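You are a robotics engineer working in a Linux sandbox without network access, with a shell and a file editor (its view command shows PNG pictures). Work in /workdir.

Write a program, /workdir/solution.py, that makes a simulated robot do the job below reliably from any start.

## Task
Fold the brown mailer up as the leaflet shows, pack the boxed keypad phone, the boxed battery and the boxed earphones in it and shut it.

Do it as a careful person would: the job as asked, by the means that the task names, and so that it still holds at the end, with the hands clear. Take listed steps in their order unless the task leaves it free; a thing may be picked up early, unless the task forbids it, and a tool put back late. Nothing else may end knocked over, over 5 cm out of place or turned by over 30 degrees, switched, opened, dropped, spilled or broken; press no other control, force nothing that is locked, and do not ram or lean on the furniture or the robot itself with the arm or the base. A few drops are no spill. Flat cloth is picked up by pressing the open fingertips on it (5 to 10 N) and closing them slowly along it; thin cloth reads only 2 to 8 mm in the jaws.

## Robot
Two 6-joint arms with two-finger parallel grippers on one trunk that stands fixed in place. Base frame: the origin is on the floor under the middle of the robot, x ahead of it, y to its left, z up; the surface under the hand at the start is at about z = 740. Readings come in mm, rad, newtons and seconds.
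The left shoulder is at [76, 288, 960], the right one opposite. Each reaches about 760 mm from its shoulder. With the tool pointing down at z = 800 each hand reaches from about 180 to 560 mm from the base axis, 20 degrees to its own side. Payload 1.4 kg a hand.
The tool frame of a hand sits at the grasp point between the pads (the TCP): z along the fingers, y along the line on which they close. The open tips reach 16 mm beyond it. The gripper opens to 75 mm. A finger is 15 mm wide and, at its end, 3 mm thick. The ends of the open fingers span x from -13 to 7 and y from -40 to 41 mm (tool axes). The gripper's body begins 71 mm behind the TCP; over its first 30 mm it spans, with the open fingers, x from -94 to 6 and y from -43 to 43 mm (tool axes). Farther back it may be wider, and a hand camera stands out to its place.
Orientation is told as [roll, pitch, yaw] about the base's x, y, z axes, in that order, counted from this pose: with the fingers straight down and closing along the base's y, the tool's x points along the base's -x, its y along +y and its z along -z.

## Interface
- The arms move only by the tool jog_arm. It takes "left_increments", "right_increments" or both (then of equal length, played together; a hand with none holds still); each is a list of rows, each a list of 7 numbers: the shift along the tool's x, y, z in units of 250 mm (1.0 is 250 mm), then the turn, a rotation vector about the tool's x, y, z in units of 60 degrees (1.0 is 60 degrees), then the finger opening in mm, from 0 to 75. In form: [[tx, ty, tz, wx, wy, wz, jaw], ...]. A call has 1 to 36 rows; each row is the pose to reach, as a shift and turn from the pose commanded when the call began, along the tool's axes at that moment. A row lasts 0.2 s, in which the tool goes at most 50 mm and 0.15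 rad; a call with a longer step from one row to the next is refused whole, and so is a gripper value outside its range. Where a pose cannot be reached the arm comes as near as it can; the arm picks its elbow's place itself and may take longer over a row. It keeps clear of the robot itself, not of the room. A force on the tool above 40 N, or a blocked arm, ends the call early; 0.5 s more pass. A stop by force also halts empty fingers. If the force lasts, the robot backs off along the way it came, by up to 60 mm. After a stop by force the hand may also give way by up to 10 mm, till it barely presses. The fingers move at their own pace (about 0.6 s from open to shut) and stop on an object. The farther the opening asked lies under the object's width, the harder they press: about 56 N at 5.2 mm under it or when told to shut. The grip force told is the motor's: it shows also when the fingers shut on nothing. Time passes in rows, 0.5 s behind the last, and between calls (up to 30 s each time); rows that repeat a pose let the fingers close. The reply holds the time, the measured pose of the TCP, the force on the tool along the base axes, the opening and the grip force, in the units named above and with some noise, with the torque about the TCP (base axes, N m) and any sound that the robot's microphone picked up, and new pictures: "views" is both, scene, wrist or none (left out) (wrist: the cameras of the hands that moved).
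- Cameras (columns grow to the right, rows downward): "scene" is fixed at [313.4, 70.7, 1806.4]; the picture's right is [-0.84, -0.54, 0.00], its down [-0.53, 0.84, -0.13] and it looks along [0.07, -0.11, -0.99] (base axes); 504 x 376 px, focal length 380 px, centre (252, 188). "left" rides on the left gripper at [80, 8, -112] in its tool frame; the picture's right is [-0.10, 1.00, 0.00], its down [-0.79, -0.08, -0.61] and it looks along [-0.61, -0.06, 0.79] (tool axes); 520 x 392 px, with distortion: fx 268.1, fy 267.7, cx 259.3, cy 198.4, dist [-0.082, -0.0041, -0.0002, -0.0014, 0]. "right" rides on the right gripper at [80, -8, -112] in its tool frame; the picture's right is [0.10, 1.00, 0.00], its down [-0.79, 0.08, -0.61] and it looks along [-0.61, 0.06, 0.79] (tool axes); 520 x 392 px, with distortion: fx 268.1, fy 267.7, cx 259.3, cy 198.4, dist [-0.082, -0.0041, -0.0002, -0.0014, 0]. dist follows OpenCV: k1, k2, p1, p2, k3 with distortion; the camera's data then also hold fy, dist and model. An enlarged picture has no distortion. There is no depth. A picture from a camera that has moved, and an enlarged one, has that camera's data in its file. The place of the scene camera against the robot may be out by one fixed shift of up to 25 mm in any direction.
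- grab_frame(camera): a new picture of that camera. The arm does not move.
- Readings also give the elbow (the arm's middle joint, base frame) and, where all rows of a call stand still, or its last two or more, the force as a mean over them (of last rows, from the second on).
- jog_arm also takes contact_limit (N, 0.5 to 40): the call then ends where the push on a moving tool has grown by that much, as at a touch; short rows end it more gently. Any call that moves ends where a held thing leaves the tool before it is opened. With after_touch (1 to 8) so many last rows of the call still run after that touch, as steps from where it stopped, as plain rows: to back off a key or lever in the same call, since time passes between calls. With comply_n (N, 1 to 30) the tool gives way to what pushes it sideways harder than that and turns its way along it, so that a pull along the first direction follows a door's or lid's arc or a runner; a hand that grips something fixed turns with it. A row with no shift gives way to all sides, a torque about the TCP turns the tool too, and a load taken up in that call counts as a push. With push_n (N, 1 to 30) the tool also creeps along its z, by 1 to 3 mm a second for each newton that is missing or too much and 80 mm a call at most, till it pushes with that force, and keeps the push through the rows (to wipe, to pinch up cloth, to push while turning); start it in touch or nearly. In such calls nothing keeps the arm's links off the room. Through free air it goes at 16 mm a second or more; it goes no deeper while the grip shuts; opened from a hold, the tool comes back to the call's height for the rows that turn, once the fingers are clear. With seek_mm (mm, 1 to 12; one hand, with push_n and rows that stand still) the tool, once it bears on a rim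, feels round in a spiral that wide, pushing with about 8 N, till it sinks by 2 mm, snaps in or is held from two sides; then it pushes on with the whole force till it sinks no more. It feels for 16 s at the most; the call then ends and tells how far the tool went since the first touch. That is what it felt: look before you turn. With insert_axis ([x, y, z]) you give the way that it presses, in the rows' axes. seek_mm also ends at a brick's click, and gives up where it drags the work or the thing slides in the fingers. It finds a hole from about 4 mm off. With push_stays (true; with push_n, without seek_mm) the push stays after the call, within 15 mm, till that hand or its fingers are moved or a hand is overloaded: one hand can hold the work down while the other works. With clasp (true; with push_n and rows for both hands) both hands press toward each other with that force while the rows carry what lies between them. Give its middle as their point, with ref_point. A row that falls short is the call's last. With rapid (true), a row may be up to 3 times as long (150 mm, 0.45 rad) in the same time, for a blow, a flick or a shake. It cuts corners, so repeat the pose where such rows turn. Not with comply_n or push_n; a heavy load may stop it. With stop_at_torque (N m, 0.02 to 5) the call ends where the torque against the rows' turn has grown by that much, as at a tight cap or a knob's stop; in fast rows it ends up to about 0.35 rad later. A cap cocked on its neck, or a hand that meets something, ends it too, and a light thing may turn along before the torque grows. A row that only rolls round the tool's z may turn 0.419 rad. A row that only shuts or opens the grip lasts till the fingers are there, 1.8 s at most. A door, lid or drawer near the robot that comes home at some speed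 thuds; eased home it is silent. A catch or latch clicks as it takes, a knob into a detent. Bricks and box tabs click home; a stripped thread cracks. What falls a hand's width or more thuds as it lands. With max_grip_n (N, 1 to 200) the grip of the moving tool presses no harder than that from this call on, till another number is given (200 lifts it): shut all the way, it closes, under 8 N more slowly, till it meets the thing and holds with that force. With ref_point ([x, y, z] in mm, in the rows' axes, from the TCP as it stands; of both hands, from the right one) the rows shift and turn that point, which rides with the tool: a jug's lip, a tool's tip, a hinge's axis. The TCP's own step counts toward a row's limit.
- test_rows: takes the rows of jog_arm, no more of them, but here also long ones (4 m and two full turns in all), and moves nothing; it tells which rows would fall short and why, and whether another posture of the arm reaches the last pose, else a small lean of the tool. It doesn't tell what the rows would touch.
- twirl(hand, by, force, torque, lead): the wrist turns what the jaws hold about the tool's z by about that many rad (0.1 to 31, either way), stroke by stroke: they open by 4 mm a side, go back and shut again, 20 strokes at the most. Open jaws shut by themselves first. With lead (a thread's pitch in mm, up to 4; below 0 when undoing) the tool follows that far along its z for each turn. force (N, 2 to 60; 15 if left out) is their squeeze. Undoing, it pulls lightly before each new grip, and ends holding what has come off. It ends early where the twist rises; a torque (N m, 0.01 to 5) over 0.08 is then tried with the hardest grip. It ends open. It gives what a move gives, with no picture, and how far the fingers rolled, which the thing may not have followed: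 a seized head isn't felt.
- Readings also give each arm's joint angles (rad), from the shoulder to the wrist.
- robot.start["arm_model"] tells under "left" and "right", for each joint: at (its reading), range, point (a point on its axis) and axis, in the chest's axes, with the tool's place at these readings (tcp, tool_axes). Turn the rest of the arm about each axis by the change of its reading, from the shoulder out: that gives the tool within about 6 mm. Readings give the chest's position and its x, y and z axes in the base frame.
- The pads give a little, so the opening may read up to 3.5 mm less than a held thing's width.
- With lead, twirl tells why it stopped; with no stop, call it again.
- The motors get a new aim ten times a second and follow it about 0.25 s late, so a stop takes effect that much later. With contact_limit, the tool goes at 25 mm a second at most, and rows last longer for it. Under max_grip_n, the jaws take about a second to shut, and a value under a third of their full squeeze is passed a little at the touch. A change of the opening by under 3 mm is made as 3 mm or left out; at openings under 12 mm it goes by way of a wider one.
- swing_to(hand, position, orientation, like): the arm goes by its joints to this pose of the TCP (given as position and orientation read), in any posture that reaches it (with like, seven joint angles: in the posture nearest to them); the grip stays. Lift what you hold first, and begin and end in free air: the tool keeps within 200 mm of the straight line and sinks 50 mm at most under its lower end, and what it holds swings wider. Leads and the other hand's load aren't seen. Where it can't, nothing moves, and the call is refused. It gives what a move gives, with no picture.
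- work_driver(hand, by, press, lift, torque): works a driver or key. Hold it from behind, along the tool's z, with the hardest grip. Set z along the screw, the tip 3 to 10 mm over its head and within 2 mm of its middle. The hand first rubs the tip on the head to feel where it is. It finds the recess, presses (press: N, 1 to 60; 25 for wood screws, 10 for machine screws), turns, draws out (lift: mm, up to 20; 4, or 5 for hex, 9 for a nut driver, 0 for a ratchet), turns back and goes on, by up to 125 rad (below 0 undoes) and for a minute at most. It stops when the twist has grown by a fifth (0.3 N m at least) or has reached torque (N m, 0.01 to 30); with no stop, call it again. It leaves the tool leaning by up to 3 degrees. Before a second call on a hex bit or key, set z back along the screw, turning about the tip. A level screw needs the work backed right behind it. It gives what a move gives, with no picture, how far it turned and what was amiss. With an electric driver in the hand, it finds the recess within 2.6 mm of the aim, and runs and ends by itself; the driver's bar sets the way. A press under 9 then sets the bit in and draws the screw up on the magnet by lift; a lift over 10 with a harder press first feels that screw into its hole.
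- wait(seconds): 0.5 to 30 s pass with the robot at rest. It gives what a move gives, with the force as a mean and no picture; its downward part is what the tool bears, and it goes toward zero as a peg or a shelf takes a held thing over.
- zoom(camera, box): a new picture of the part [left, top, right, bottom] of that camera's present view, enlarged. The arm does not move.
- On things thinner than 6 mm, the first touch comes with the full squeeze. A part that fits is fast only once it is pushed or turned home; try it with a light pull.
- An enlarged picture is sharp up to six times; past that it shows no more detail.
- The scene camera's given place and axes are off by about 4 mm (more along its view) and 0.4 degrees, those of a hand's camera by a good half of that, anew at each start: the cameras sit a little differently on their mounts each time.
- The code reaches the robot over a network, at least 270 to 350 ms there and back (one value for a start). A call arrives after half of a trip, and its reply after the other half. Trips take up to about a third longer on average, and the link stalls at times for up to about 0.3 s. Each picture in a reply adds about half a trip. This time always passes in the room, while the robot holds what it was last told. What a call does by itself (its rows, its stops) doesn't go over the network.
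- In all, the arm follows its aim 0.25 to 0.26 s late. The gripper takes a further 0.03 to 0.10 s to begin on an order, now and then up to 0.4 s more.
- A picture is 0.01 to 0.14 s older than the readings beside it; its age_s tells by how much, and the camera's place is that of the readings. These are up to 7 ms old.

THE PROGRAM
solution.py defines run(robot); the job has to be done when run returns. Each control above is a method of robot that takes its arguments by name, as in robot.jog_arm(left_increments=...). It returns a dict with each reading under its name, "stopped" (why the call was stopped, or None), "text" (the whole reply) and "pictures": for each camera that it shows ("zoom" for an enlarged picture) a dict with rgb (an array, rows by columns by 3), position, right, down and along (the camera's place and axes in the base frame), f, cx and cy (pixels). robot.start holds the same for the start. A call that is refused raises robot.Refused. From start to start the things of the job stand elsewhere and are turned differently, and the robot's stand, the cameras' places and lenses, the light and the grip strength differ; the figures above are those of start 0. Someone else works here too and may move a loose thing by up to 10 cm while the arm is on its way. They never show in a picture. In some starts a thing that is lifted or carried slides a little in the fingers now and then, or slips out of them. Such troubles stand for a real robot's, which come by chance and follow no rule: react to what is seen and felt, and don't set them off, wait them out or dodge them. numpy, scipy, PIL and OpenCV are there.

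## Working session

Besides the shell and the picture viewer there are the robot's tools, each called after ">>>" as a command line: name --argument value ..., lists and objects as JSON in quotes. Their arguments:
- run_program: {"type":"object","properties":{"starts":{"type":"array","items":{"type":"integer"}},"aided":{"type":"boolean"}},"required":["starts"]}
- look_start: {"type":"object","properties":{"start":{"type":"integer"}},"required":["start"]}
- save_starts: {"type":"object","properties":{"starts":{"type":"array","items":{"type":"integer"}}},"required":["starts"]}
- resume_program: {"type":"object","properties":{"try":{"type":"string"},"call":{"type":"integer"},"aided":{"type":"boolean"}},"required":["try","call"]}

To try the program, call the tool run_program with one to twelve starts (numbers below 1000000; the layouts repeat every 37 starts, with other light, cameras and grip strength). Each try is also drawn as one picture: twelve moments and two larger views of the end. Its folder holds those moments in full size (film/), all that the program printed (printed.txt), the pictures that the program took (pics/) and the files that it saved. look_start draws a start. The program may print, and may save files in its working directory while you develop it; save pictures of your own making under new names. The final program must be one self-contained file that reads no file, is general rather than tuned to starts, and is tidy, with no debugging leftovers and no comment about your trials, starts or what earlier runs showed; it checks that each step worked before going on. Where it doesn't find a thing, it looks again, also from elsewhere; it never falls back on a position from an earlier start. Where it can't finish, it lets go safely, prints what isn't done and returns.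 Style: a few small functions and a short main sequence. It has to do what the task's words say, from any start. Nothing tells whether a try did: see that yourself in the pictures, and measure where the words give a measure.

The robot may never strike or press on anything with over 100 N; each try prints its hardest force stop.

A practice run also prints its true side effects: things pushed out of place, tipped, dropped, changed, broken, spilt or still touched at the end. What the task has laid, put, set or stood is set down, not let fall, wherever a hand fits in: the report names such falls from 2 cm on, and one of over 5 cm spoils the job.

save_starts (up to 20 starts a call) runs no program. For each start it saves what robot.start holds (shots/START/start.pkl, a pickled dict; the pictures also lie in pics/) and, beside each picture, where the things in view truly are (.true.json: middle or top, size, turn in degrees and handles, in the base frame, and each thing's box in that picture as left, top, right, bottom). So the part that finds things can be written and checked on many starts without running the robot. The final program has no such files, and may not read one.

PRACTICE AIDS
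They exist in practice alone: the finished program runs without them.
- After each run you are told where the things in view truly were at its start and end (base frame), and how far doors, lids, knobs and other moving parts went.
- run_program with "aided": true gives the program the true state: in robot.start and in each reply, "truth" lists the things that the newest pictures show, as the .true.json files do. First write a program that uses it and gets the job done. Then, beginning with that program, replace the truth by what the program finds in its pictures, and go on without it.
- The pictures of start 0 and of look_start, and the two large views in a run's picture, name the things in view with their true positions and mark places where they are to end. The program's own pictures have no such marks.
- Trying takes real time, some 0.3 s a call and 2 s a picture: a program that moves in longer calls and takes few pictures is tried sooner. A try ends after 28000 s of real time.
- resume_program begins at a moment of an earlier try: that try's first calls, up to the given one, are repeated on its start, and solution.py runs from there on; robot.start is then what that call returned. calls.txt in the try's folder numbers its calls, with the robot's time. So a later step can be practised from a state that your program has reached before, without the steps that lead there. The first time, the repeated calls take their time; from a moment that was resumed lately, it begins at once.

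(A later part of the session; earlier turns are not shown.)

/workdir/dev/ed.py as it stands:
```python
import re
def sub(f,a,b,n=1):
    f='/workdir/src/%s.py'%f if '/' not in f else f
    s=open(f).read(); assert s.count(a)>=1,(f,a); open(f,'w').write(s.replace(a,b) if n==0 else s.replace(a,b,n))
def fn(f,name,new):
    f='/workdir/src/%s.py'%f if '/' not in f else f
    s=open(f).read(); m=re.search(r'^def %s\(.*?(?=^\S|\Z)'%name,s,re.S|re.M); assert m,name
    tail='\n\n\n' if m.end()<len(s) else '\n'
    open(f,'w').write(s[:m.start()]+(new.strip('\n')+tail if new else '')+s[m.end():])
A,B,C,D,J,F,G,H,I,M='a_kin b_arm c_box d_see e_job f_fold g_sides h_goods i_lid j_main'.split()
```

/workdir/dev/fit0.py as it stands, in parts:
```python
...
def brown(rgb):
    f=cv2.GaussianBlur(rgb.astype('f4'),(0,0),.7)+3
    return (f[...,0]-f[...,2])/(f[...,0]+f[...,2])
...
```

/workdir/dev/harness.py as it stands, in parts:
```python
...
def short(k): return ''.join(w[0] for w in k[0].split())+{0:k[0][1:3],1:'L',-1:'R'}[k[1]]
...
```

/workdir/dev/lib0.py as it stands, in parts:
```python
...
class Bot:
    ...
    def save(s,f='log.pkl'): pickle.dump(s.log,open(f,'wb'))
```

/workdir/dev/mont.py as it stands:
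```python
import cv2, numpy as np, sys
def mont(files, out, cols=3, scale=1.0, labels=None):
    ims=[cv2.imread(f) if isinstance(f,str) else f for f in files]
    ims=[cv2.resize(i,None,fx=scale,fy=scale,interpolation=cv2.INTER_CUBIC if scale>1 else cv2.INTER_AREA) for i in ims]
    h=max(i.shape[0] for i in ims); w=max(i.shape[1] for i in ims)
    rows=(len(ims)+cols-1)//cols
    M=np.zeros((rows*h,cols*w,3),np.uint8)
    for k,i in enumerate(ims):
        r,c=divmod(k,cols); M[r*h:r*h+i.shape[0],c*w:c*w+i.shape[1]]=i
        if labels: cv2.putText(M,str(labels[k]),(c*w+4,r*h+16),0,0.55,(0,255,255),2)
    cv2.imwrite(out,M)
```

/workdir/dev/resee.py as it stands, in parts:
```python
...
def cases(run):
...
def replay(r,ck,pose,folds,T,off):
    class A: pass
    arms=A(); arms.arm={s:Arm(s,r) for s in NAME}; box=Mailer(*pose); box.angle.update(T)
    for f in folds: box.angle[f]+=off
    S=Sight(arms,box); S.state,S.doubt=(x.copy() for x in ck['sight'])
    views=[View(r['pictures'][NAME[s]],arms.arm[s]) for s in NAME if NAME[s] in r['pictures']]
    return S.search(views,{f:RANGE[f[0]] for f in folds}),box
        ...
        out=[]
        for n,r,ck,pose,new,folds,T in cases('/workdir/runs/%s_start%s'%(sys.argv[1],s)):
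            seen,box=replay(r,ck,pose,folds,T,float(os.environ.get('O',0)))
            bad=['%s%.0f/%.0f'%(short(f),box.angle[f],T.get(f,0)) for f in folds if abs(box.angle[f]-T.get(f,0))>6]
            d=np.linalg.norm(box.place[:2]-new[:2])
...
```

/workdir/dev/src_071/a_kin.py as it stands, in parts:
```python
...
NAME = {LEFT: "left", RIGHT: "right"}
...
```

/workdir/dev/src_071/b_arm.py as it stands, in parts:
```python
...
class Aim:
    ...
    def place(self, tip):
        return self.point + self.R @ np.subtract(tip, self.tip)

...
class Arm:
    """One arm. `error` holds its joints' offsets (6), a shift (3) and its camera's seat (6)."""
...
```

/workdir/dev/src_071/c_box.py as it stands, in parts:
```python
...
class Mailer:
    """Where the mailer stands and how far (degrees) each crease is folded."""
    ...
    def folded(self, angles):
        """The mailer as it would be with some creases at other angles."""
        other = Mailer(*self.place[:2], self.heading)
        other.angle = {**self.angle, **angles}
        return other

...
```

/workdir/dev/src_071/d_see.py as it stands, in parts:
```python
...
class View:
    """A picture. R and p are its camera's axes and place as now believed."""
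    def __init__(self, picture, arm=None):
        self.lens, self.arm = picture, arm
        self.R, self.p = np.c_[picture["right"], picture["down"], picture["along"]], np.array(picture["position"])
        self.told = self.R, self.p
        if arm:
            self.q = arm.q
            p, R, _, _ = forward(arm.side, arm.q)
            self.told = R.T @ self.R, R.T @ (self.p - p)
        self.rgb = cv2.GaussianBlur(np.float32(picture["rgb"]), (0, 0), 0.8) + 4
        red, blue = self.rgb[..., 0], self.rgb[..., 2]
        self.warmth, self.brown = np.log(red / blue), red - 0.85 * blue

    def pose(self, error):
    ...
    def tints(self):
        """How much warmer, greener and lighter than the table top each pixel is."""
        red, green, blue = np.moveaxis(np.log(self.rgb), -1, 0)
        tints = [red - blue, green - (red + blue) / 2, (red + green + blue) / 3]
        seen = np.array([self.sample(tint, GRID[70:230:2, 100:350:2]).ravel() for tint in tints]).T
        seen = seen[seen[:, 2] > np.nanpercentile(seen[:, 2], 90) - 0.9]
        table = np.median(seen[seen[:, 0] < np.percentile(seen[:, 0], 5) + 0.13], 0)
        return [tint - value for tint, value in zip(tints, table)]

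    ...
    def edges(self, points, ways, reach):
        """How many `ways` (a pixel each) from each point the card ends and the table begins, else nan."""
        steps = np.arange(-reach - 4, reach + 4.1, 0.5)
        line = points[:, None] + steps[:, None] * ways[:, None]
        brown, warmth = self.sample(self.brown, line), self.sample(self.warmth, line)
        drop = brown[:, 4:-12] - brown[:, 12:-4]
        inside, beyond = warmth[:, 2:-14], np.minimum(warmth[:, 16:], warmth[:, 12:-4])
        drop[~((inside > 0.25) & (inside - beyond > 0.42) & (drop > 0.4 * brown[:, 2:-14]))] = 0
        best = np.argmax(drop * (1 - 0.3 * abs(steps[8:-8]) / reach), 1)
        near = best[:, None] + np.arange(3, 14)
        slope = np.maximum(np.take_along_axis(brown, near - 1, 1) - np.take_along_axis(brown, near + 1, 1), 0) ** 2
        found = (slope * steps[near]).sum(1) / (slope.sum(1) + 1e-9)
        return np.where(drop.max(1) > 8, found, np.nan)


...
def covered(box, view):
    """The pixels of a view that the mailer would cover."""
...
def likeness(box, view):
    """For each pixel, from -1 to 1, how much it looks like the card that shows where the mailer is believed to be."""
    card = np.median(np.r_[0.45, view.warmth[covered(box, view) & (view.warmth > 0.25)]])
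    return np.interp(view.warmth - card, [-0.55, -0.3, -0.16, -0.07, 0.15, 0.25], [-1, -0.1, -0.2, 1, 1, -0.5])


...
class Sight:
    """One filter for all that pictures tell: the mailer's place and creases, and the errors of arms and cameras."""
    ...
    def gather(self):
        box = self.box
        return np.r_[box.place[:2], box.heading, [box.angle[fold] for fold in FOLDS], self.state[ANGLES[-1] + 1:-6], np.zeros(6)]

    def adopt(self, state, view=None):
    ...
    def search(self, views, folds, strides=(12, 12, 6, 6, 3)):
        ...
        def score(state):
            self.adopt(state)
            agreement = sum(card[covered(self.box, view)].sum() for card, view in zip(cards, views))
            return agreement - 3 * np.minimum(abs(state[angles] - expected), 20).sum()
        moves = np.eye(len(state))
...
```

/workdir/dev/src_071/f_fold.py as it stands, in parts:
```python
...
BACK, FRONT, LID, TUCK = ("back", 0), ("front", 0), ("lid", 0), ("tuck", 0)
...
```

```bash
cd /workdir; ./mk full; cat > /tmp/lk.py <<'EOF'
import sys; sys.path.insert(0,'/workdir/dev')
sys.argv=sys.argv[:1]
from resee import *
from PIL import Image
def tint(view):
    r,g,b=np.moveaxis(np.log(view.rgb),-1,0); return g-(r+b)/2,(r+g+b)/3
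rows=[]
for run,ns in (('071_start210',(199,353,486)),('071_start208',(136,)),('071_start205',(625,667)),('071_start200',None)):
    cs=list(cases('/workdir/runs/'+run)) if run[-3:]!='208' else []
    if run[-3:]=='208':
        d='/workdir/runs/'+run; cs=[(136,pickle.load(open(d+'/p0136.pkl','rb')),pickle.load(open(d+'/ck_s1.pkl','rb')),[416,-122,20],None,[],{BACK:88})]
    for n,r,ck,pose,new,folds,T in (cs if ns else cs[20:24:3]):
        if ns and n not in ns: continue
        class A: pass
        arms=A(); arms.arm={s:Arm(s,r) for s in NAME}; box=Mailer(*(new or pose)); box.angle.update(T)
        S=Sight(arms,box); S.state,S.doubt=(x.copy() for x in ck['sight'])
        for s in NAME:
            if NAME[s] not in r['pictures']: continue
            v=View(r['pictures'][NAME[s]],arms.arm[s]); S.adopt(S.gather(),v)
            L=likeness(box,v); m=covered(box,v); g,l=tint(v); c=m&(v.warmth>.25)
            g=g-np.median(g[c]); l=l-np.median(l[c]); inner=(cv2.erode(np.uint8(m),np.ones((9,9)))>0)&(L>0); out=(cv2.dilate(np.uint8(m),np.ones((15,15)))==0)&(L>0)
            P=lambda x:np.round(np.percentile(x,[1,5,50,95,99]),2) if len(x) else None
            print(run,n,NAME[s],'card g',P(g[inner]),'l',P(l[inner]),'| out',out.sum(),'g',P(g[out]),'l',P(l[out]))
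            rows.append(np.r_[r['pictures'][NAME[s]]['rgb'],np.uint8(np.dstack([L*127+128]*3))])
rows=rows[:8]
Image.fromarray(np.concatenate([np.concatenate(rows[:4],1),np.concatenate(rows[4:8],1)],0)).resize((1560,1176)).save('/workdir/dev/a.png')
EOF
python /tmp/lk.py
```

```text
071_start210 199 left card g [-0.03 -0.02  0.    0.02  0.02] l [-0.46 -0.33  0.    0.27  0.29] | out 27151 g [-0.16 -0.14 -0.09  0.03  0.04] l [-1.62 -1.49 -1.25  0.22  0.26]
071_start210 353 left card g [-0.02 -0.01  0.    0.02  0.03] l [-0.57 -0.3   0.    0.19  0.21] | out 15798 g [-0.13 -0.11 -0.02  0.05  0.05] l [-1.65 -1.55 -0.87  0.12  0.14]
071_start210 353 right card g [-0.02 -0.02  0.    0.01  0.02] l [-0.67 -0.34  0.01  0.15  0.18] | out 6244 g [-0.14 -0.12 -0.07  0.02  0.05] l [-1.39 -1.34 -0.44 -0.04  0.12]
071_start210 486 left card g [-0.02 -0.01  0.    0.03  0.04] l [-0.63 -0.48  0.    0.12  0.16] | out 20685 g [-0.15 -0.13 -0.07  0.05  0.06] l [-1.89 -1.75 -1.46  0.07  0.11]
071_start210 486 right card g [-0.02 -0.02  0.    0.01  0.02] l [-0.87 -0.58  0.    0.13  0.16] | out 6190 g [-0.15 -0.12 -0.07  0.02  0.04] l [-1.34 -1.18 -0.28 -0.03  0.1 ]
071_start208 136 left card g [-0.03 -0.02  0.    0.02  0.03] l [-0.85 -0.56 -0.01  0.1   0.12] | out 27402 g [-0.16 -0.15 -0.11  0.02  0.04] l [-1.83 -1.62 -1.38 -0.14  0.13]
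071_start205 625 left card g [-0.08 -0.02 -0.    0.03  0.04] l [-1.57 -0.84  0.02  0.27  0.3 ] | out 1648 g [-0.02 -0.02  0.01  0.03  0.03] l [-0.26 -0.22 -0.05  0.17  0.19]
071_start205 625 right card g [-0.05 -0.02 -0.    0.02  0.03] l [-1.35 -0.91  0.01  0.27  0.33] | out 2486 g [-0.03 -0.01  0.01  0.02  0.03] l [-0.36 -0.25 -0.    0.2   0.26]
071_start205 667 left card g [-0.02 -0.02  0.    0.02  0.03] l [-0.56 -0.34 -0.03  0.32  0.35] | out 1234 g [-0.03 -0.02  0.01  0.02  0.02] l [-0.35 -0.31 -0.08  0.04  0.09]
071_start205 667 right card g [-0.02 -0.02  0.    0.01  0.02] l [-0.6  -0.39 -0.02  0.38  0.47] | out 2377 g [-0.09 -0.05 -0.03  0.01  0.02] l [-0.87 -0.64 -0.09  0.06  0.32]
071_start200 390 left card g [-0.02 -0.01  0.    0.03  0.04] l [-0.98 -0.69 -0.    0.15  0.17] | out 239 g [-0.2  -0.12 -0.07 -0.02 -0.02] l [-0.65 -0.58  0.02  0.24  0.33]
071_start200 390 right card g [-0.01 -0.01  0.    0.01  0.02] l [-0.68 -0.5  -0.    0.19  0.24] | out 4634 g [-0.08 -0.05  0.01  0.07  0.07] l [-0.99 -0.7  -0.22  0.36  0.38]
071_start200 457 left card g [-0.02 -0.01  0.    0.03  0.03] l [-1.01 -0.71  0.    0.21  0.24] | out 274 g [-0.21 -0.12 -0.07 -0.01  0.07] l [-2.1  -0.47  0.09  0.3   0.42]
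071_start200 457 right card g [-0.02 -0.01  0.    0.01  0.02] l [-0.72 -0.55 -0.    0.19  0.24] | out 4275 g [-0.09 -0.05  0.01  0.07  0.07] l [-0.98 -0.71 -0.2   0.37  0.39]
```

View /workdir/dev/a.png

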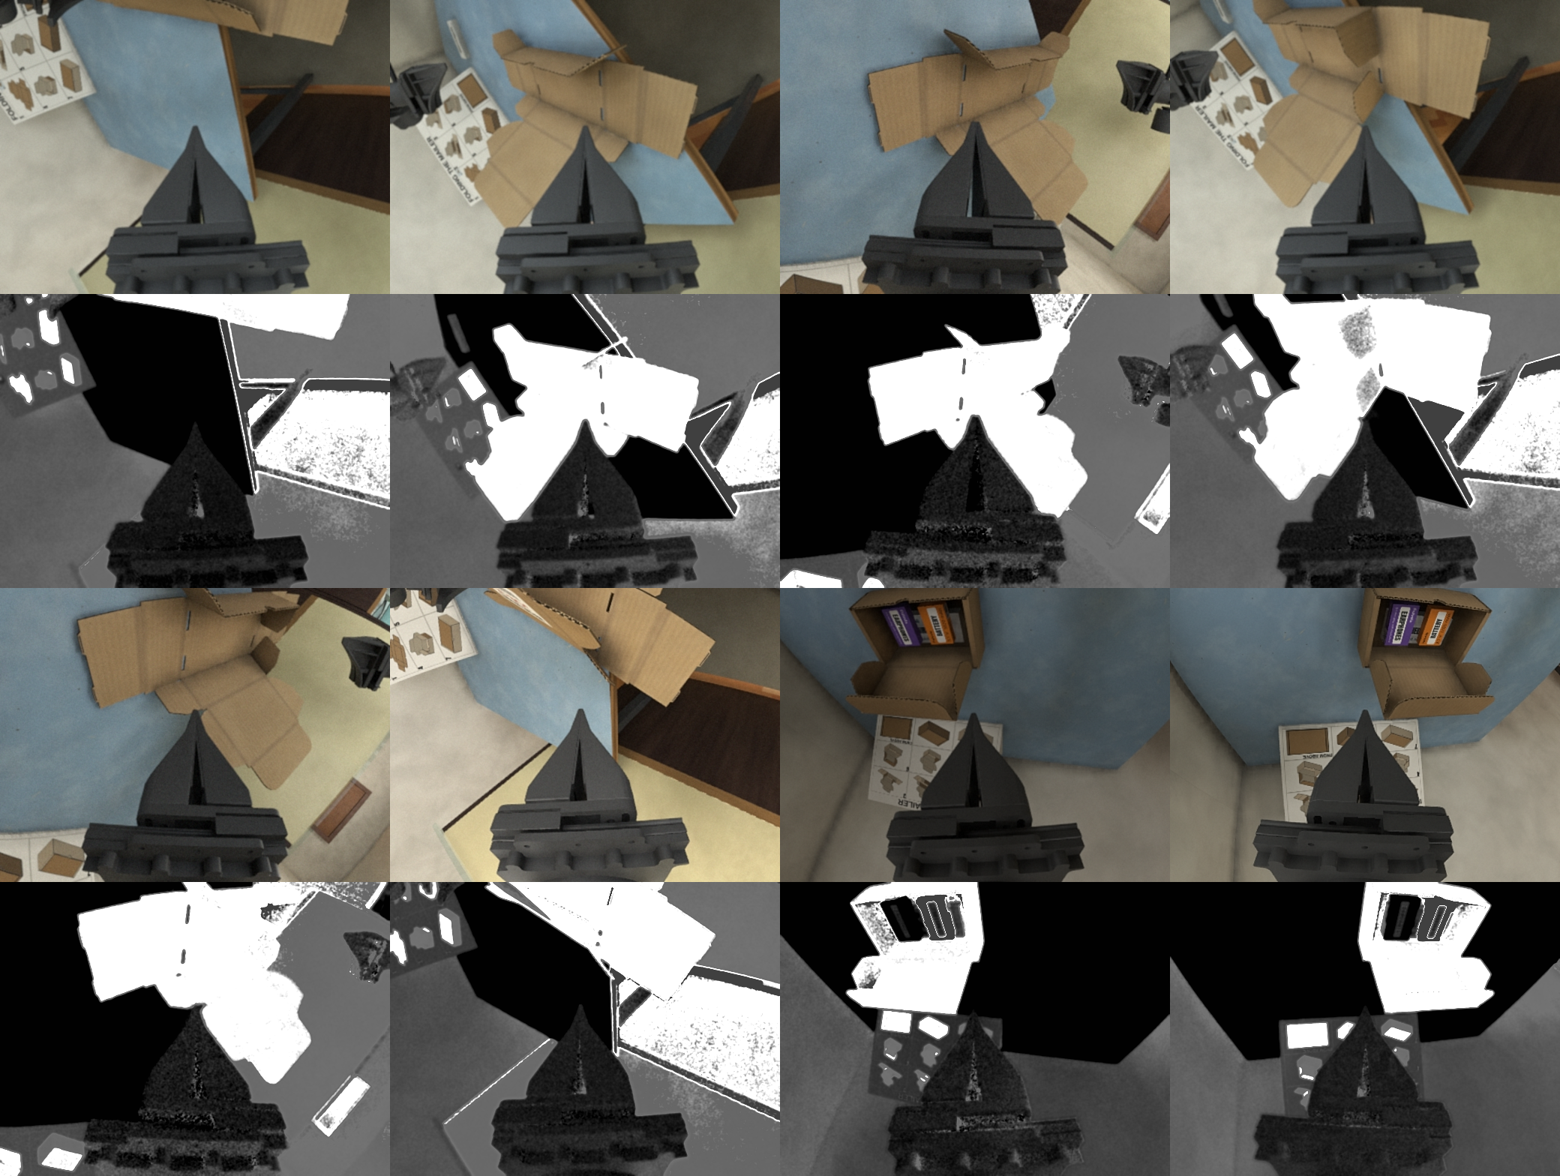

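```bash
cd /workdir; (time python dev/resee.py 071 210 > /tmp/old210.txt) 2>&1 | grep real & (python dev/resee.py 071 205 > /tmp/old205.txt) & sleep 8; cd dev; cat > /tmp/e.py <<'EOF'
from ed import *
sub(D,'''        red, blue = self.rgb[..., 0], self.rgb[..., 2]
        self.warmth, self.brown = np.log(red / blue), red - 0.85 * blue
''','''        red, green, blue = np.moveaxis(self.rgb, -1, 0)
        self.warmth, self.green, self.brown = np.log(red / blue), np.log(green / np.sqrt(red * blue)), red - 0.85 * blue
''')
sub(D,'''        red, green, blue = np.moveaxis(np.log(self.rgb), -1, 0)
        tints = [red - blue, green - (red + blue) / 2, (red + green + blue) / 3]
''','''        tints = [self.warmth, self.green, np.log(self.rgb).mean(-1)]
''')
sub(D,'''        drop[~((inside > 0.25) & (inside - beyond > 0.42) & (drop > 0.4 * brown[:, 2:-14]))] = 0
''','''        drop[~((inside > 0.25) & (drop > np.where(inside - beyond > 0.42, 0.4, 0.62) * brown[:, 2:-14]))] = 0
''')
sub(D,"the card ends and the table begins, else nan.","the card ends and the table or the dark begins, else nan.")
sub(D,'''    card = np.median(np.r_[0.45, view.warmth[covered(box, view) & (view.warmth > 0.25)]])
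    return np.interp(view.warmth - card, [-0.55, -0.3, -0.16, -0.07, 0.15, 0.25], [-1, -0.1, -0.2, 1, 1, -0.5])
''','''    card = covered(box, view) & (view.warmth > 0.25)
    warmer = view.warmth - np.median(np.r_[0.45, view.warmth[card]])
    greener = view.green - np.median(np.r_[0.05, view.green[card]])
    return np.minimum(np.interp(warmer, [-0.55, -0.3, -0.16, -0.07, 0.15, 0.25], [-1, -0.1, -0.2, 1, 1, -0.5]),
                      np.interp(abs(greener), [0.045, 0.07], [1, -0.25]))
''')
EOF
PYTHONPATH=. python /tmp/e.py; cd ..; head -12 dev/dry.py; wait; cat /tmp/old210.txt /tmp/old205.txt
```

```text
import sys,glob,inspect,copy,os
sys.path.insert(0,'/workdir/dev')
for _f in sorted(glob.glob('/workdir/src/*.py')): exec(compile(open(_f).read(),_f,'exec'))
exec(open('/workdir/dev/clear.py').read())
from mont import mont
np.set_printoptions(precision=2,suppress=True,linewidth=200)
_aim=Mailer.aim
def _aim2(s,*a,**k):
    r=_aim(s,*a,**k); r.state=dict(s.angle) if getattr(s,'copy',0) else None; return r
_fo=Mailer.folded
def _fo2(s,a):
    r=_fo(s,a); r.copy=1; return r
real	1m10.241s
210 119:ok 126:ok 146:ok 149:ok 168:p4 199:bac105/126 202:ok 205:fro66/0,p54 208:ok 215:ok 239:ok 242:ok 284:fro126/72,feL-30/-1,feR-6/12 310:ok 313:fro64/71,p9 316:ok 353:ok 386:ok 418:ok 420:ok 425:ok 486:feL-41/88 490:ok 524:feL-41/91 529:ok 570:beL49/88,feL-35/92 574:ok 621:feL-35/92 626:ok 665:beL49/92,feL-32/92 669:ok 705:feL-35/92 710:ok 764:feL-38/93 768:ok
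205 49:ok 56:ok 70:ok 73:ok 91:ok 121:bac88/151,beR-26/-18 124:ok 127:ok 134:ok 160:ok 163:ok 214:ok 216:ok 221:ok 270:feL74/82 271:ok 275:ok 329:ok 330:ok 334:ok 349:ok 400:ok 404:ok 408:ok 422:ok 471:ok 514:ok 564:ok 565:ok 569:ok 589:ok 590:ok 594:ok 624:ok 625:ok 667:ok
```

```bash
cd /workdir; (python dev/resee.py 071 210 > /tmp/new210.txt) & (python dev/resee.py 071 205 > /tmp/new205.txt) & wait; cat /tmp/new210.txt /tmp/new205.txt
```

```text
210 119:ok 126:ok 146:ok 149:ok 168:p4 199:bac105/126,p14 202:ok 205:fro63/0,p54 208:ok 215:ok 239:ok 242:ok 284:ok 310:ok 313:fro64/71,p10 316:ok 353:ok 386:ok 418:ok 420:ok 425:ok 486:beL94/88,feL-40/88 490:ok 524:feL-34/91 529:ok 570:beL49/88 574:ok 621:feL-35/92 626:ok 665:beL49/92,feL-1/92 669:ok 705:feL-1/92 710:ok 764:beL100/94 768:ok
205 49:ok 56:ok 70:ok 73:ok 91:ok 121:bac88/151,beR-26/-18 124:ok 127:ok 134:ok 160:ok 163:ok 214:ok 216:ok 221:ok 270:feL74/82 271:ok 275:ok 329:ok 330:ok 334:ok 349:ok 400:ok 404:ok 408:ok 422:ok 471:ok 514:ok 564:ok 565:ok 569:ok 589:ok 590:ok 594:ok 624:ok 625:ok 667:ok
```

```bash
cd /workdir; cat > /tmp/lk2.py <<'EOF'
import sys; sys.path.insert(0,'/workdir/dev')
sys.argv=sys.argv[:1]
from resee import *
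from PIL import Image
rows=[]
for run,ns in (('071_start210',(420,486,570,665)),('071_start205',(216,270))):
    for n,r,ck,pose,new,folds,T in cases('/workdir/runs/'+run):
        if n not in ns: continue
        class A: pass
        arms=A(); arms.arm={s:Arm(s,r) for s in NAME}; box=Mailer(*new); box.angle.update(T)
        S=Sight(arms,box); S.state,S.doubt=(x.copy() for x in ck['sight'])
        vs=[View(r['pictures'][NAME[s]],arms.arm[s]) for s in NAME]
        for v in vs: S.adopt(S.gather(),v)
        Ls=[likeness(box,v) for v in vs]
        for f in (('front ear',1),('back ear',1)):
            sc=np.array([[L[covered(box.folded({f:a}),v)].sum() for a in range(-50,101,15)] for L,v in zip(Ls,vs)]); sc-=sc[:,-2:-1]
            print(run,n,f[0],T[f],sc[0].astype(int),sc[1].astype(int))
        if n in (486,665):
            for L,v in zip(Ls,vs):
                im=np.uint8(np.dstack([L*127+128]*3)); c=cv2.findContours(np.uint8(covered(box.folded({('front ear',1):-40}),v)),cv2.RETR_LIST,cv2.CHAIN_APPROX_NONE)[0]; cv2.drawContours(im,c,-1,(255,0,0),1); rows.append(im)
Image.fromarray(np.concatenate([np.concatenate(rows[:2],1),np.concatenate(rows[2:4],1)],0)).save('/workdir/dev/a.png')
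EOF
python /tmp/lk2.py
```

```text
071_start210 420 front ear -32.6 [-121  152  -37   -3    0    0    0    0    0    0    0] [797 800 469  99  -9 -12 -11  -6  -1   0   1]
071_start210 420 back ear -0.9 [1306 1340 1474 1721 1498  990  402    2    2    0   -1] [-100 -100   89  329  210   56  -44  -84  -65    0  123]
071_start210 486 front ear 87.9 [ 2 33  3  8  0  0  0  0  0  0  0] [-66 -69 -61 -19 -76 -39  13  40  24   0 -35]
071_start210 486 back ear 87.7 [-1788 -1929 -1924 -1742 -1357  -841  -265     2     2     0     0] [-928 -926 -687 -431 -199  -48   17   21   24    0 -145]
071_start210 570 front ear 92.1 [-4 52  8 24  0  0  0  0  0  0  0] [-97 -98 -86 -35 -89 -46   0  31  29   0 -30]
071_start210 570 back ear 87.6 [-1810 -1984 -1972 -1797 -1438  -938  -361     0     1     0     0] [-932 -929 -700 -438 -204  -53   11   14   15    0 -129]
071_start210 665 front ear 92.3 [-14  33   3  20   0   0   0   0   0   0   0] [-102 -108  -91  -32 -101  -60   -2   24   20    0  -32]
071_start210 665 back ear 92.4 [-1762 -1913 -1947 -1758 -1386  -861  -279     3     1     0     0] [-802 -800 -598 -368 -183  -46    5    4    3    0 -113]
071_start205 216 front ear -36.6 [ 55 419 -55 -28   0   0   0   0   0   0   0] [653 700 493 114  39  -8 -49 -45 -27   0  20]
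071_start205 216 back ear -18.4 [1242 1459 1615 1220  860  502  137    3    0    0    0] [ 445  445  496  254   56  -65 -104  -92  -53    0   70]
071_start205 270 front ear 82.0 [-562 -446 -171  -39    0    0    0    0    0    0    0] [-809 -800 -560 -182  -60  -71  -65  -44  -24    0   -2]
071_start205 270 back ear 84.2 [-1663 -1759 -1766 -1595 -1165  -629  -106     1     1     0     0] [-674 -675 -547 -347 -180 -109  -96  -92  -54    0  -54]
```

View /workdir/dev/a.png

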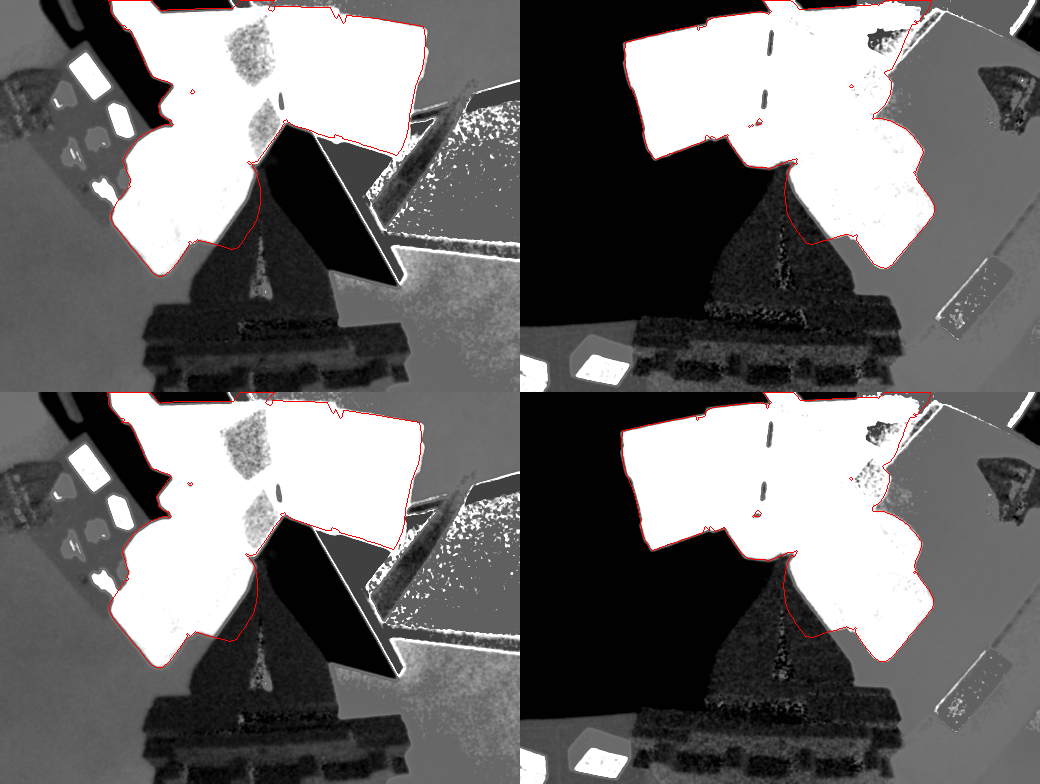

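```bash
cd /workdir; sed -i 's/np.minimum(abs(state\[angles\] - expected), 20)/np.minimum(abs(state[angles] - expected), 60)/' src/d_see.py; cat > /tmp/rs.py <<'EOF'
# prior = what the program believed (last 'see' value or after-stroke), approximated: truth -> previous survey's truth
import sys; sys.path.insert(0,'/workdir/dev')
a=sys.argv[1:]; sys.argv=sys.argv[:1]
from resee import *
out=[]; prev={}
for n,r,ck,pose,new,folds,T in cases('/workdir/runs/%s_start%s'%(a[0],a[1])):
    B=dict(T)
    if len(a)>2:
        for f in folds: B[f]=prev.get(f,0)
    prev.update({f:T.get(f,0) for f in folds})
    seen,box=replay(r,ck,pose,folds,B,0)
    bad=['%s%.0f/%.0f'%(short(f),box.angle[f],T.get(f,0)) for f in folds if abs(box.angle[f]-T.get(f,0))>6]
    d=np.linalg.norm(box.place[:2]-new[:2])
    out.append('%d:%s'%(n,','.join(bad+['p%.0f'%d]*int(d>3)) or 'ok%d'%seen))
print(a,' '.join(out),flush=True)
EOF
python /tmp/rs.py 071 210 & python /tmp/rs.py 071 200 stale & wait
```

```text
['071', '200', 'stale'] 86:ok495 89:ok481 96:ok188 103:ok185 124:ok124 127:ok425 148:bac49/56 180:bac89/152 183:ok353 186:ok264 193:ok217 217:ok187 220:ok467 274:ok560 276:ok537 281:ok248 334:ok532 335:ok530 339:ok231 389:feR-1/88 390:ok544 394:ok248 411:ok224 457:p4 461:ok499 465:ok257 479:oR1/16 484:ok226 528:ok417 571:ok417 576:ok154 578:ok415 628:ok450 629:ok433 633:ok187 652:ok439 653:ok450 657:ok185 678:ok473 679:ok512 684:ok132 686:ok498 726:ok400
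['071', '210'] 119:ok429 126:ok189 146:ok107 149:ok316 168:p4 199:bac105/126,p14 202:ok178 205:p54 208:ok326 215:ok169 239:ok172 242:ok312 284:ok342 310:ok360 313:fro64/71,p10 316:ok397 353:ok459 386:ok462 418:ok465 420:ok460 425:ok106 486:beL94/88,feL-40/88 490:ok208 524:feL-34/91 529:ok109 570:ok398 574:ok132 621:feL-35/92 626:ok109 665:ok394 669:ok187 705:feL79/92 710:ok108 764:beL100/94 768:ok201
```

```bash
cd /workdir; python dev/replay.py 071:210 2 185 198 lr bac oR lid | cut -c1-220; echo; python dev/replay.py 071:210 3 243 283 lr fro feL | cut -c1-220 | awk 'NR%2==1'
```

```text
185 l aim(1 69 72) f(-1.3 -0.7 -2.2) tip(-0 69 71) F(-1.3 -0.2 -2.0) w0 | r aim(0 190 5) f(1.0 -3.0 -17.0) tip(-2 190 3) F(1.0 -3.0 -16.2) w66 | bac=129.7 oR=-4.6 lid=4.5 M(449 -158) 7 t1
186 l aim(7 56 61) f(-1.3 -0.7 -2.8) tip(9 55 59) F(-1.6 -0.3 -2.0) w0 | r aim(0 190 5) f(1.0 -3.0 -17.0) tip(-2 190 3) F(1.0 -3.0 -16.2) w66 | bac=131.4 oR=-3.8 lid=3.7 M(449 -158) 7 t1
187 l aim(13 43 50) f(-1.7 -0.3 -3.0) tip(14 49 49) F(-1.7 -1.4 -3.7) w0 | r aim(0 190 5) f(1.0 -3.0 -17.0) tip(-2 190 3) F(0.9 -3.0 -16.2) w66 | bac=134.1 oR=-1.7 lid=2.1 M(449 -158) 7 t0
188 l aim(18 30 39) f(-1.8 -1.2 -4.0) tip(15 29 46) F(-1.6 -1.2 -5.3) w0 | r aim(0 190 5) f(1.0 -3.0 -17.0) tip(-2 190 3) F(0.9 -3.0 -16.2) w66 | bac=135.4 oR=-0.0 lid=1.2 M(449 -158) 7 t0
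189 l aim(18 30 39) f(-1.2 -1.8 -5.5) tip(23 26 37) F(-2.3 -0.3 -3.6) w0 | r aim(0 190 5) f(1.0 -3.0 -17.0) tip(-2 190 3) F(0.9 -3.0 -16.2) w66 | bac=136.1 oR=-0.0 lid=1.2 M(449 -158) 7 t0
190 l aim(11 30 29) f(-1.7 -0.7 -9.8) tip(30 27 25) F(-4.5 1.1 -6.5) w0 | r aim(0 190 5) f(1.0 -3.0 -17.0) tip(-2 190 3) F(1.0 -3.0 -16.2) w66 | bac=137.8 oR=-0.0 lid=1.1 M(448 -158) 7 t0
191 l aim(11 30 29) f(-4.1 1.0 -7.3) tip(7 41 18) F(-4.2 0.4 -5.9) w0 | r aim(0 190 5) f(1.0 -3.0 -17.0) tip(-4 187 3) F(0.9 -2.7 -16.2) w66 | bac=136.2 oR=0.0 lid=0.7 M(422 -161) 14 t0
192 l aim(11 30 29) f(-4.0 0.2 -6.2) tip(5 43 18) F(-3.8 -0.9 -5.1) w0 | r aim(0 190 5) f(1.0 -3.0 -17.0) tip(-4 186 3) F(0.9 -2.6 -16.2) w66 | bac=135.3 oR=-0.0 lid=0.7 M(419 -162) 15 t0
193 l aim(11 30 29) f(-3.7 -0.8 -5.3) tip(5 42 18) F(-3.6 -1.5 -3.9) w0 | r aim(0 190 5) f(1.0 -3.0 -17.0) tip(-4 186 3) F(0.9 -2.6 -16.2) w66 | bac=134.7 oR=-0.0 lid=0.7 M(419 -162) 15 t0
194 l aim(6 30 15) f(-0.2 -1.7 -11.5) tip(20 40 0) F(-2.8 -0.9 -7.4) w0 | r aim(0 190 5) f(1.0 -3.0 -17.0) tip(-4 186 3) F(0.8 -2.6 -16.1) w66 | bac=128.1 oR=-0.0 lid=2.0 M(418 -162) 15 t0
195 l aim(6 30 15) f(-2.3 -1.2 -8.2) tip(19 39 1) F(-5.0 -0.6 -4.2) w0 | r aim(0 190 5) f(1.0 -3.0 -17.0) tip(-4 186 3) F(0.9 -2.6 -16.2) w66 | bac=128.1 oR=-0.0 lid=2.1 M(418 -162) 15 t0
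196 l aim(6 30 15) f(-4.3 -0.9 -5.2) tip(10 39 3) F(-5.8 -0.5 -2.2) w0 | r aim(0 190 5) f(1.0 -3.0 -17.0) tip(-4 185 3) F(0.8 -2.4 -16.1) w66 | bac=127.1 oR=-0.4 lid=2.4 M(412 -164) 17 t0
197 l aim(6 30 15) f(-5.2 -0.9 -3.0) tip(-16 37 3) F(-3.3 -0.8 -0.8) w0 | r aim(0 190 5) f(1.0 -3.0 -17.0) tip(-5 184 3) F(0.8 -2.3 -16.3) w65 | bac=125.6 oR=-1.6 lid=3.0 M(390 -175) 24 t0
198 l aim(82 180 125) f(0.0 0.0 0.0) tip(82 179 122) F(-0.4 1.0 0.2) w0 | r aim(0 190 5) f(1.0 -3.0 -17.0) tip(-5 184 3) F(0.8 -2.3 -16.3) w65 | bac=125.7 oR=-1.7 lid=3.1 M(390 -175) 24 t0

243 l aim(-51 201 140) f(0.0 0.0 0.0) tip(-53 201 137) F(0.2 0.3 0.7) w0 | r aim(-10 170 110) f(0.0 -0.0 0.0) tip(-10 171 109) F(0.1 0.0 -0.0) w0 | fro=None feL=0.1 M(517 -139) 3 t0
245 l aim(-110 65 23) f(1.0 0.0 0.9) tip(-108 64 25) F(0.6 0.2 0.6) w0 | r aim(30 25 5) f(-1.0 -3.0 -16.0) tip(21 25 1) F(-0.4 -2.9 -16.1) w0 | fro=37.3 feL=0.1 M(517 -139) 3 t0
247 l aim(-104 65 28) f(3.1 -1.4 -0.4) tip(-100 65 34) F(3.2 -2.7 -2.4) w0 | r aim(30 25 5) f(-1.1 -3.0 -16.0) tip(21 25 1) F(-0.6 -2.9 -16.0) w0 | fro=49.3 feL=0.1 M(517 -139) 3 t0
249 l aim(-98 65 34) f(5.6 -3.7 -2.9) tip(-94 66 37) F(4.8 -4.1 -3.5) w0 | r aim(30 25 5) f(-1.2 -3.0 -16.0) tip(21 25 1) F(-0.7 -2.9 -15.9) w0 | fro=56.2 feL=0.1 M(517 -139) 3 t0
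251 l aim(-90 65 38) f(5.2 -4.6 -4.4) tip(-85 66 41) F(4.2 -4.4 -4.4) w0 | r aim(30 25 5) f(-1.3 -3.0 -16.0) tip(22 25 1) F(-0.9 -2.9 -15.9) w0 | fro=67.6 feL=0.1 M(517 -139) 3 t0
253 l aim(-74 65 44) f(5.0 -4.9 -7.3) tip(-72 66 42) F(3.6 -3.8 -5.6) w0 | r aim(30 25 5) f(-1.4 -3.0 -16.0) tip(21 25 1) F(-1.0 -2.9 -15.9) w0 | fro=83.5 feL=0.1 M(517 -139) 3 t0
255 l aim(-66 65 46) f(3.1 -3.3 -6.4) tip(-65 66 41) F(1.2 -1.6 -3.3) w0 | r aim(30 25 5) f(-1.5 -3.0 -16.0) tip(21 25 1) F(-1.0 -2.9 -16.0) w0 | fro=93.3 feL=0.1 M(517 -139) 3 t0
257 l aim(-58 65 45) f(2.0 -2.4 -5.8) tip(-67 68 39) F(2.4 -2.3 -4.8) w0 | r aim(30 25 5) f(-1.3 -3.0 -16.0) tip(21 25 1) F(-0.9 -2.9 -16.0) w0 | fro=94.6 feL=0.1 M(517 -139) 3 t0
259 l aim(-58 65 45) f(3.4 -2.6 -4.9) tip(-65 68 40) F(3.7 -2.6 -4.2) w0 | r aim(30 25 5) f(-1.3 -3.0 -16.0) tip(22 25 1) F(-0.9 -2.9 -15.9) w0 | fro=94.8 feL=0.1 M(517 -139) 3 t0
261 l aim(-50 65 45) f(4.9 -3.7 -7.0) tip(-67 70 41) F(6.5 -4.4 -7.6) w0 | r aim(30 25 5) f(-1.2 -3.0 -16.0) tip(22 25 1) F(-0.8 -2.9 -15.9) w0 | fro=95.3 feL=0.1 M(517 -139) 3 t0
263 l aim(-50 65 45) f(7.0 -4.6 -7.1) tip(-61 71 40) F(7.7 -5.4 -6.9) w0 | r aim(30 25 5) f(-1.2 -3.0 -16.0) tip(23 25 2) F(-0.7 -3.1 -16.2) w0 | fro=98.8 feL=0.1 M(518 -139) 3 t1
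265 l aim(-43 65 41) f(6.5 -5.6 -7.0) tip(-47 71 39) F(6.5 -6.4 -6.9) w0 | r aim(30 25 5) f(-1.0 -3.0 -15.3) tip(27 26 4) F(-0.5 -3.3 -15.8) w0 | fro=106.2 feL=0.1 M(523 -140) 2 t2
267 l aim(-43 65 41) f(6.2 -6.2 -6.6) tip(-46 70 38) F(6.3 -7.0 -6.5) w0 | r aim(30 25 5) f(-1.0 -3.0 -15.3) tip(27 26 4) F(-0.6 -3.3 -15.7) w0 | fro=107.5 feL=-0.0 M(523 -140) 2 t2
269 l aim(-35 65 37) f(5.5 -6.6 -6.8) tip(-42 69 37) F(6.0 -7.5 -7.2) w0 | r aim(30 25 5) f(-0.9 -3.0 -14.5) tip(28 26 5) F(-0.4 -3.4 -15.3) w0 | fro=112.3 feL=-1.1 M(524 -140) 2 t2
271 l aim(-35 65 37) f(5.7 -6.6 -6.8) tip(-40 69 37) F(6.0 -7.4 -7.0) w0 | r aim(30 25 5) f(-0.9 -3.0 -14.5) tip(28 26 5) F(-0.4 -3.4 -15.3) w0 | fro=113.6 feL=-1.5 M(524 -140) 2 t2
273 l aim(-30 65 33) f(3.4 -3.3 -2.7) tip(-19 52 38) F(1.1 0.0 -0.8) w0 | r aim(30 25 5) f(-0.8 -3.0 -12.5) tip(26 25 2) F(-0.5 -3.0 -12.3) w0 | fro=127.6 feL=-1.3 M(527 -141) 0 t0
275 l aim(-30 65 33) f(1.4 0.3 -1.0) tip(-29 61 34) F(1.0 1.3 -0.6) w0 | r aim(30 25 5) f(-0.8 -3.0 -12.5) tip(26 25 2) F(-0.5 -3.0 -12.3) w0 | fro=117.1 feL=-1.3 M(527 -141) 0 t0
277 l aim(-22 65 23) f(2.2 0.2 -0.3) tip(-30 65 23) F(3.6 -0.2 -1.4) w0 | r aim(30 25 5) f(-0.4 -3.0 -9.8) tip(28 24 3) F(-0.6 -2.7 -9.3) w0 | fro=116.2 feL=-1.3 M(530 -140) -2 t0
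279 l aim(-19 65 17) f(3.5 -0.4 -1.2) tip(-18 67 17) F(3.3 -0.7 -1.3) w0 | r aim(30 25 5) f(-0.2 -3.0 -9.0) tip(32 21 3) F(-1.2 -2.2 -7.3) w0 | fro=108.7 feL=-1.3 M(541 -136) -8 t0
281 l aim(-16 65 4) f(2.6 -1.3 -2.4) tip(-20 64 6) F(3.2 -1.7 -3.2) w0 | r aim(30 25 5) f(0.0 -3.0 -9.0) tip(33 21 3) F(-1.1 -2.1 -7.2) w0 | fro=108.6 feL=-1.3 M(542 -135) -9 t0
283 l aim(-83 170 46) f(0.0 0.0 0.0) tip(-84 170 43) F(-0.7 1.0 1.9) w0 | r aim(-10 170 110) f(0.0 -0.0 0.0) tip(-9 171 110) F(0.1 -0.3 0.1) w0 | fro=72.0 feL=-1.3 M(542 -136) -9 t0
```

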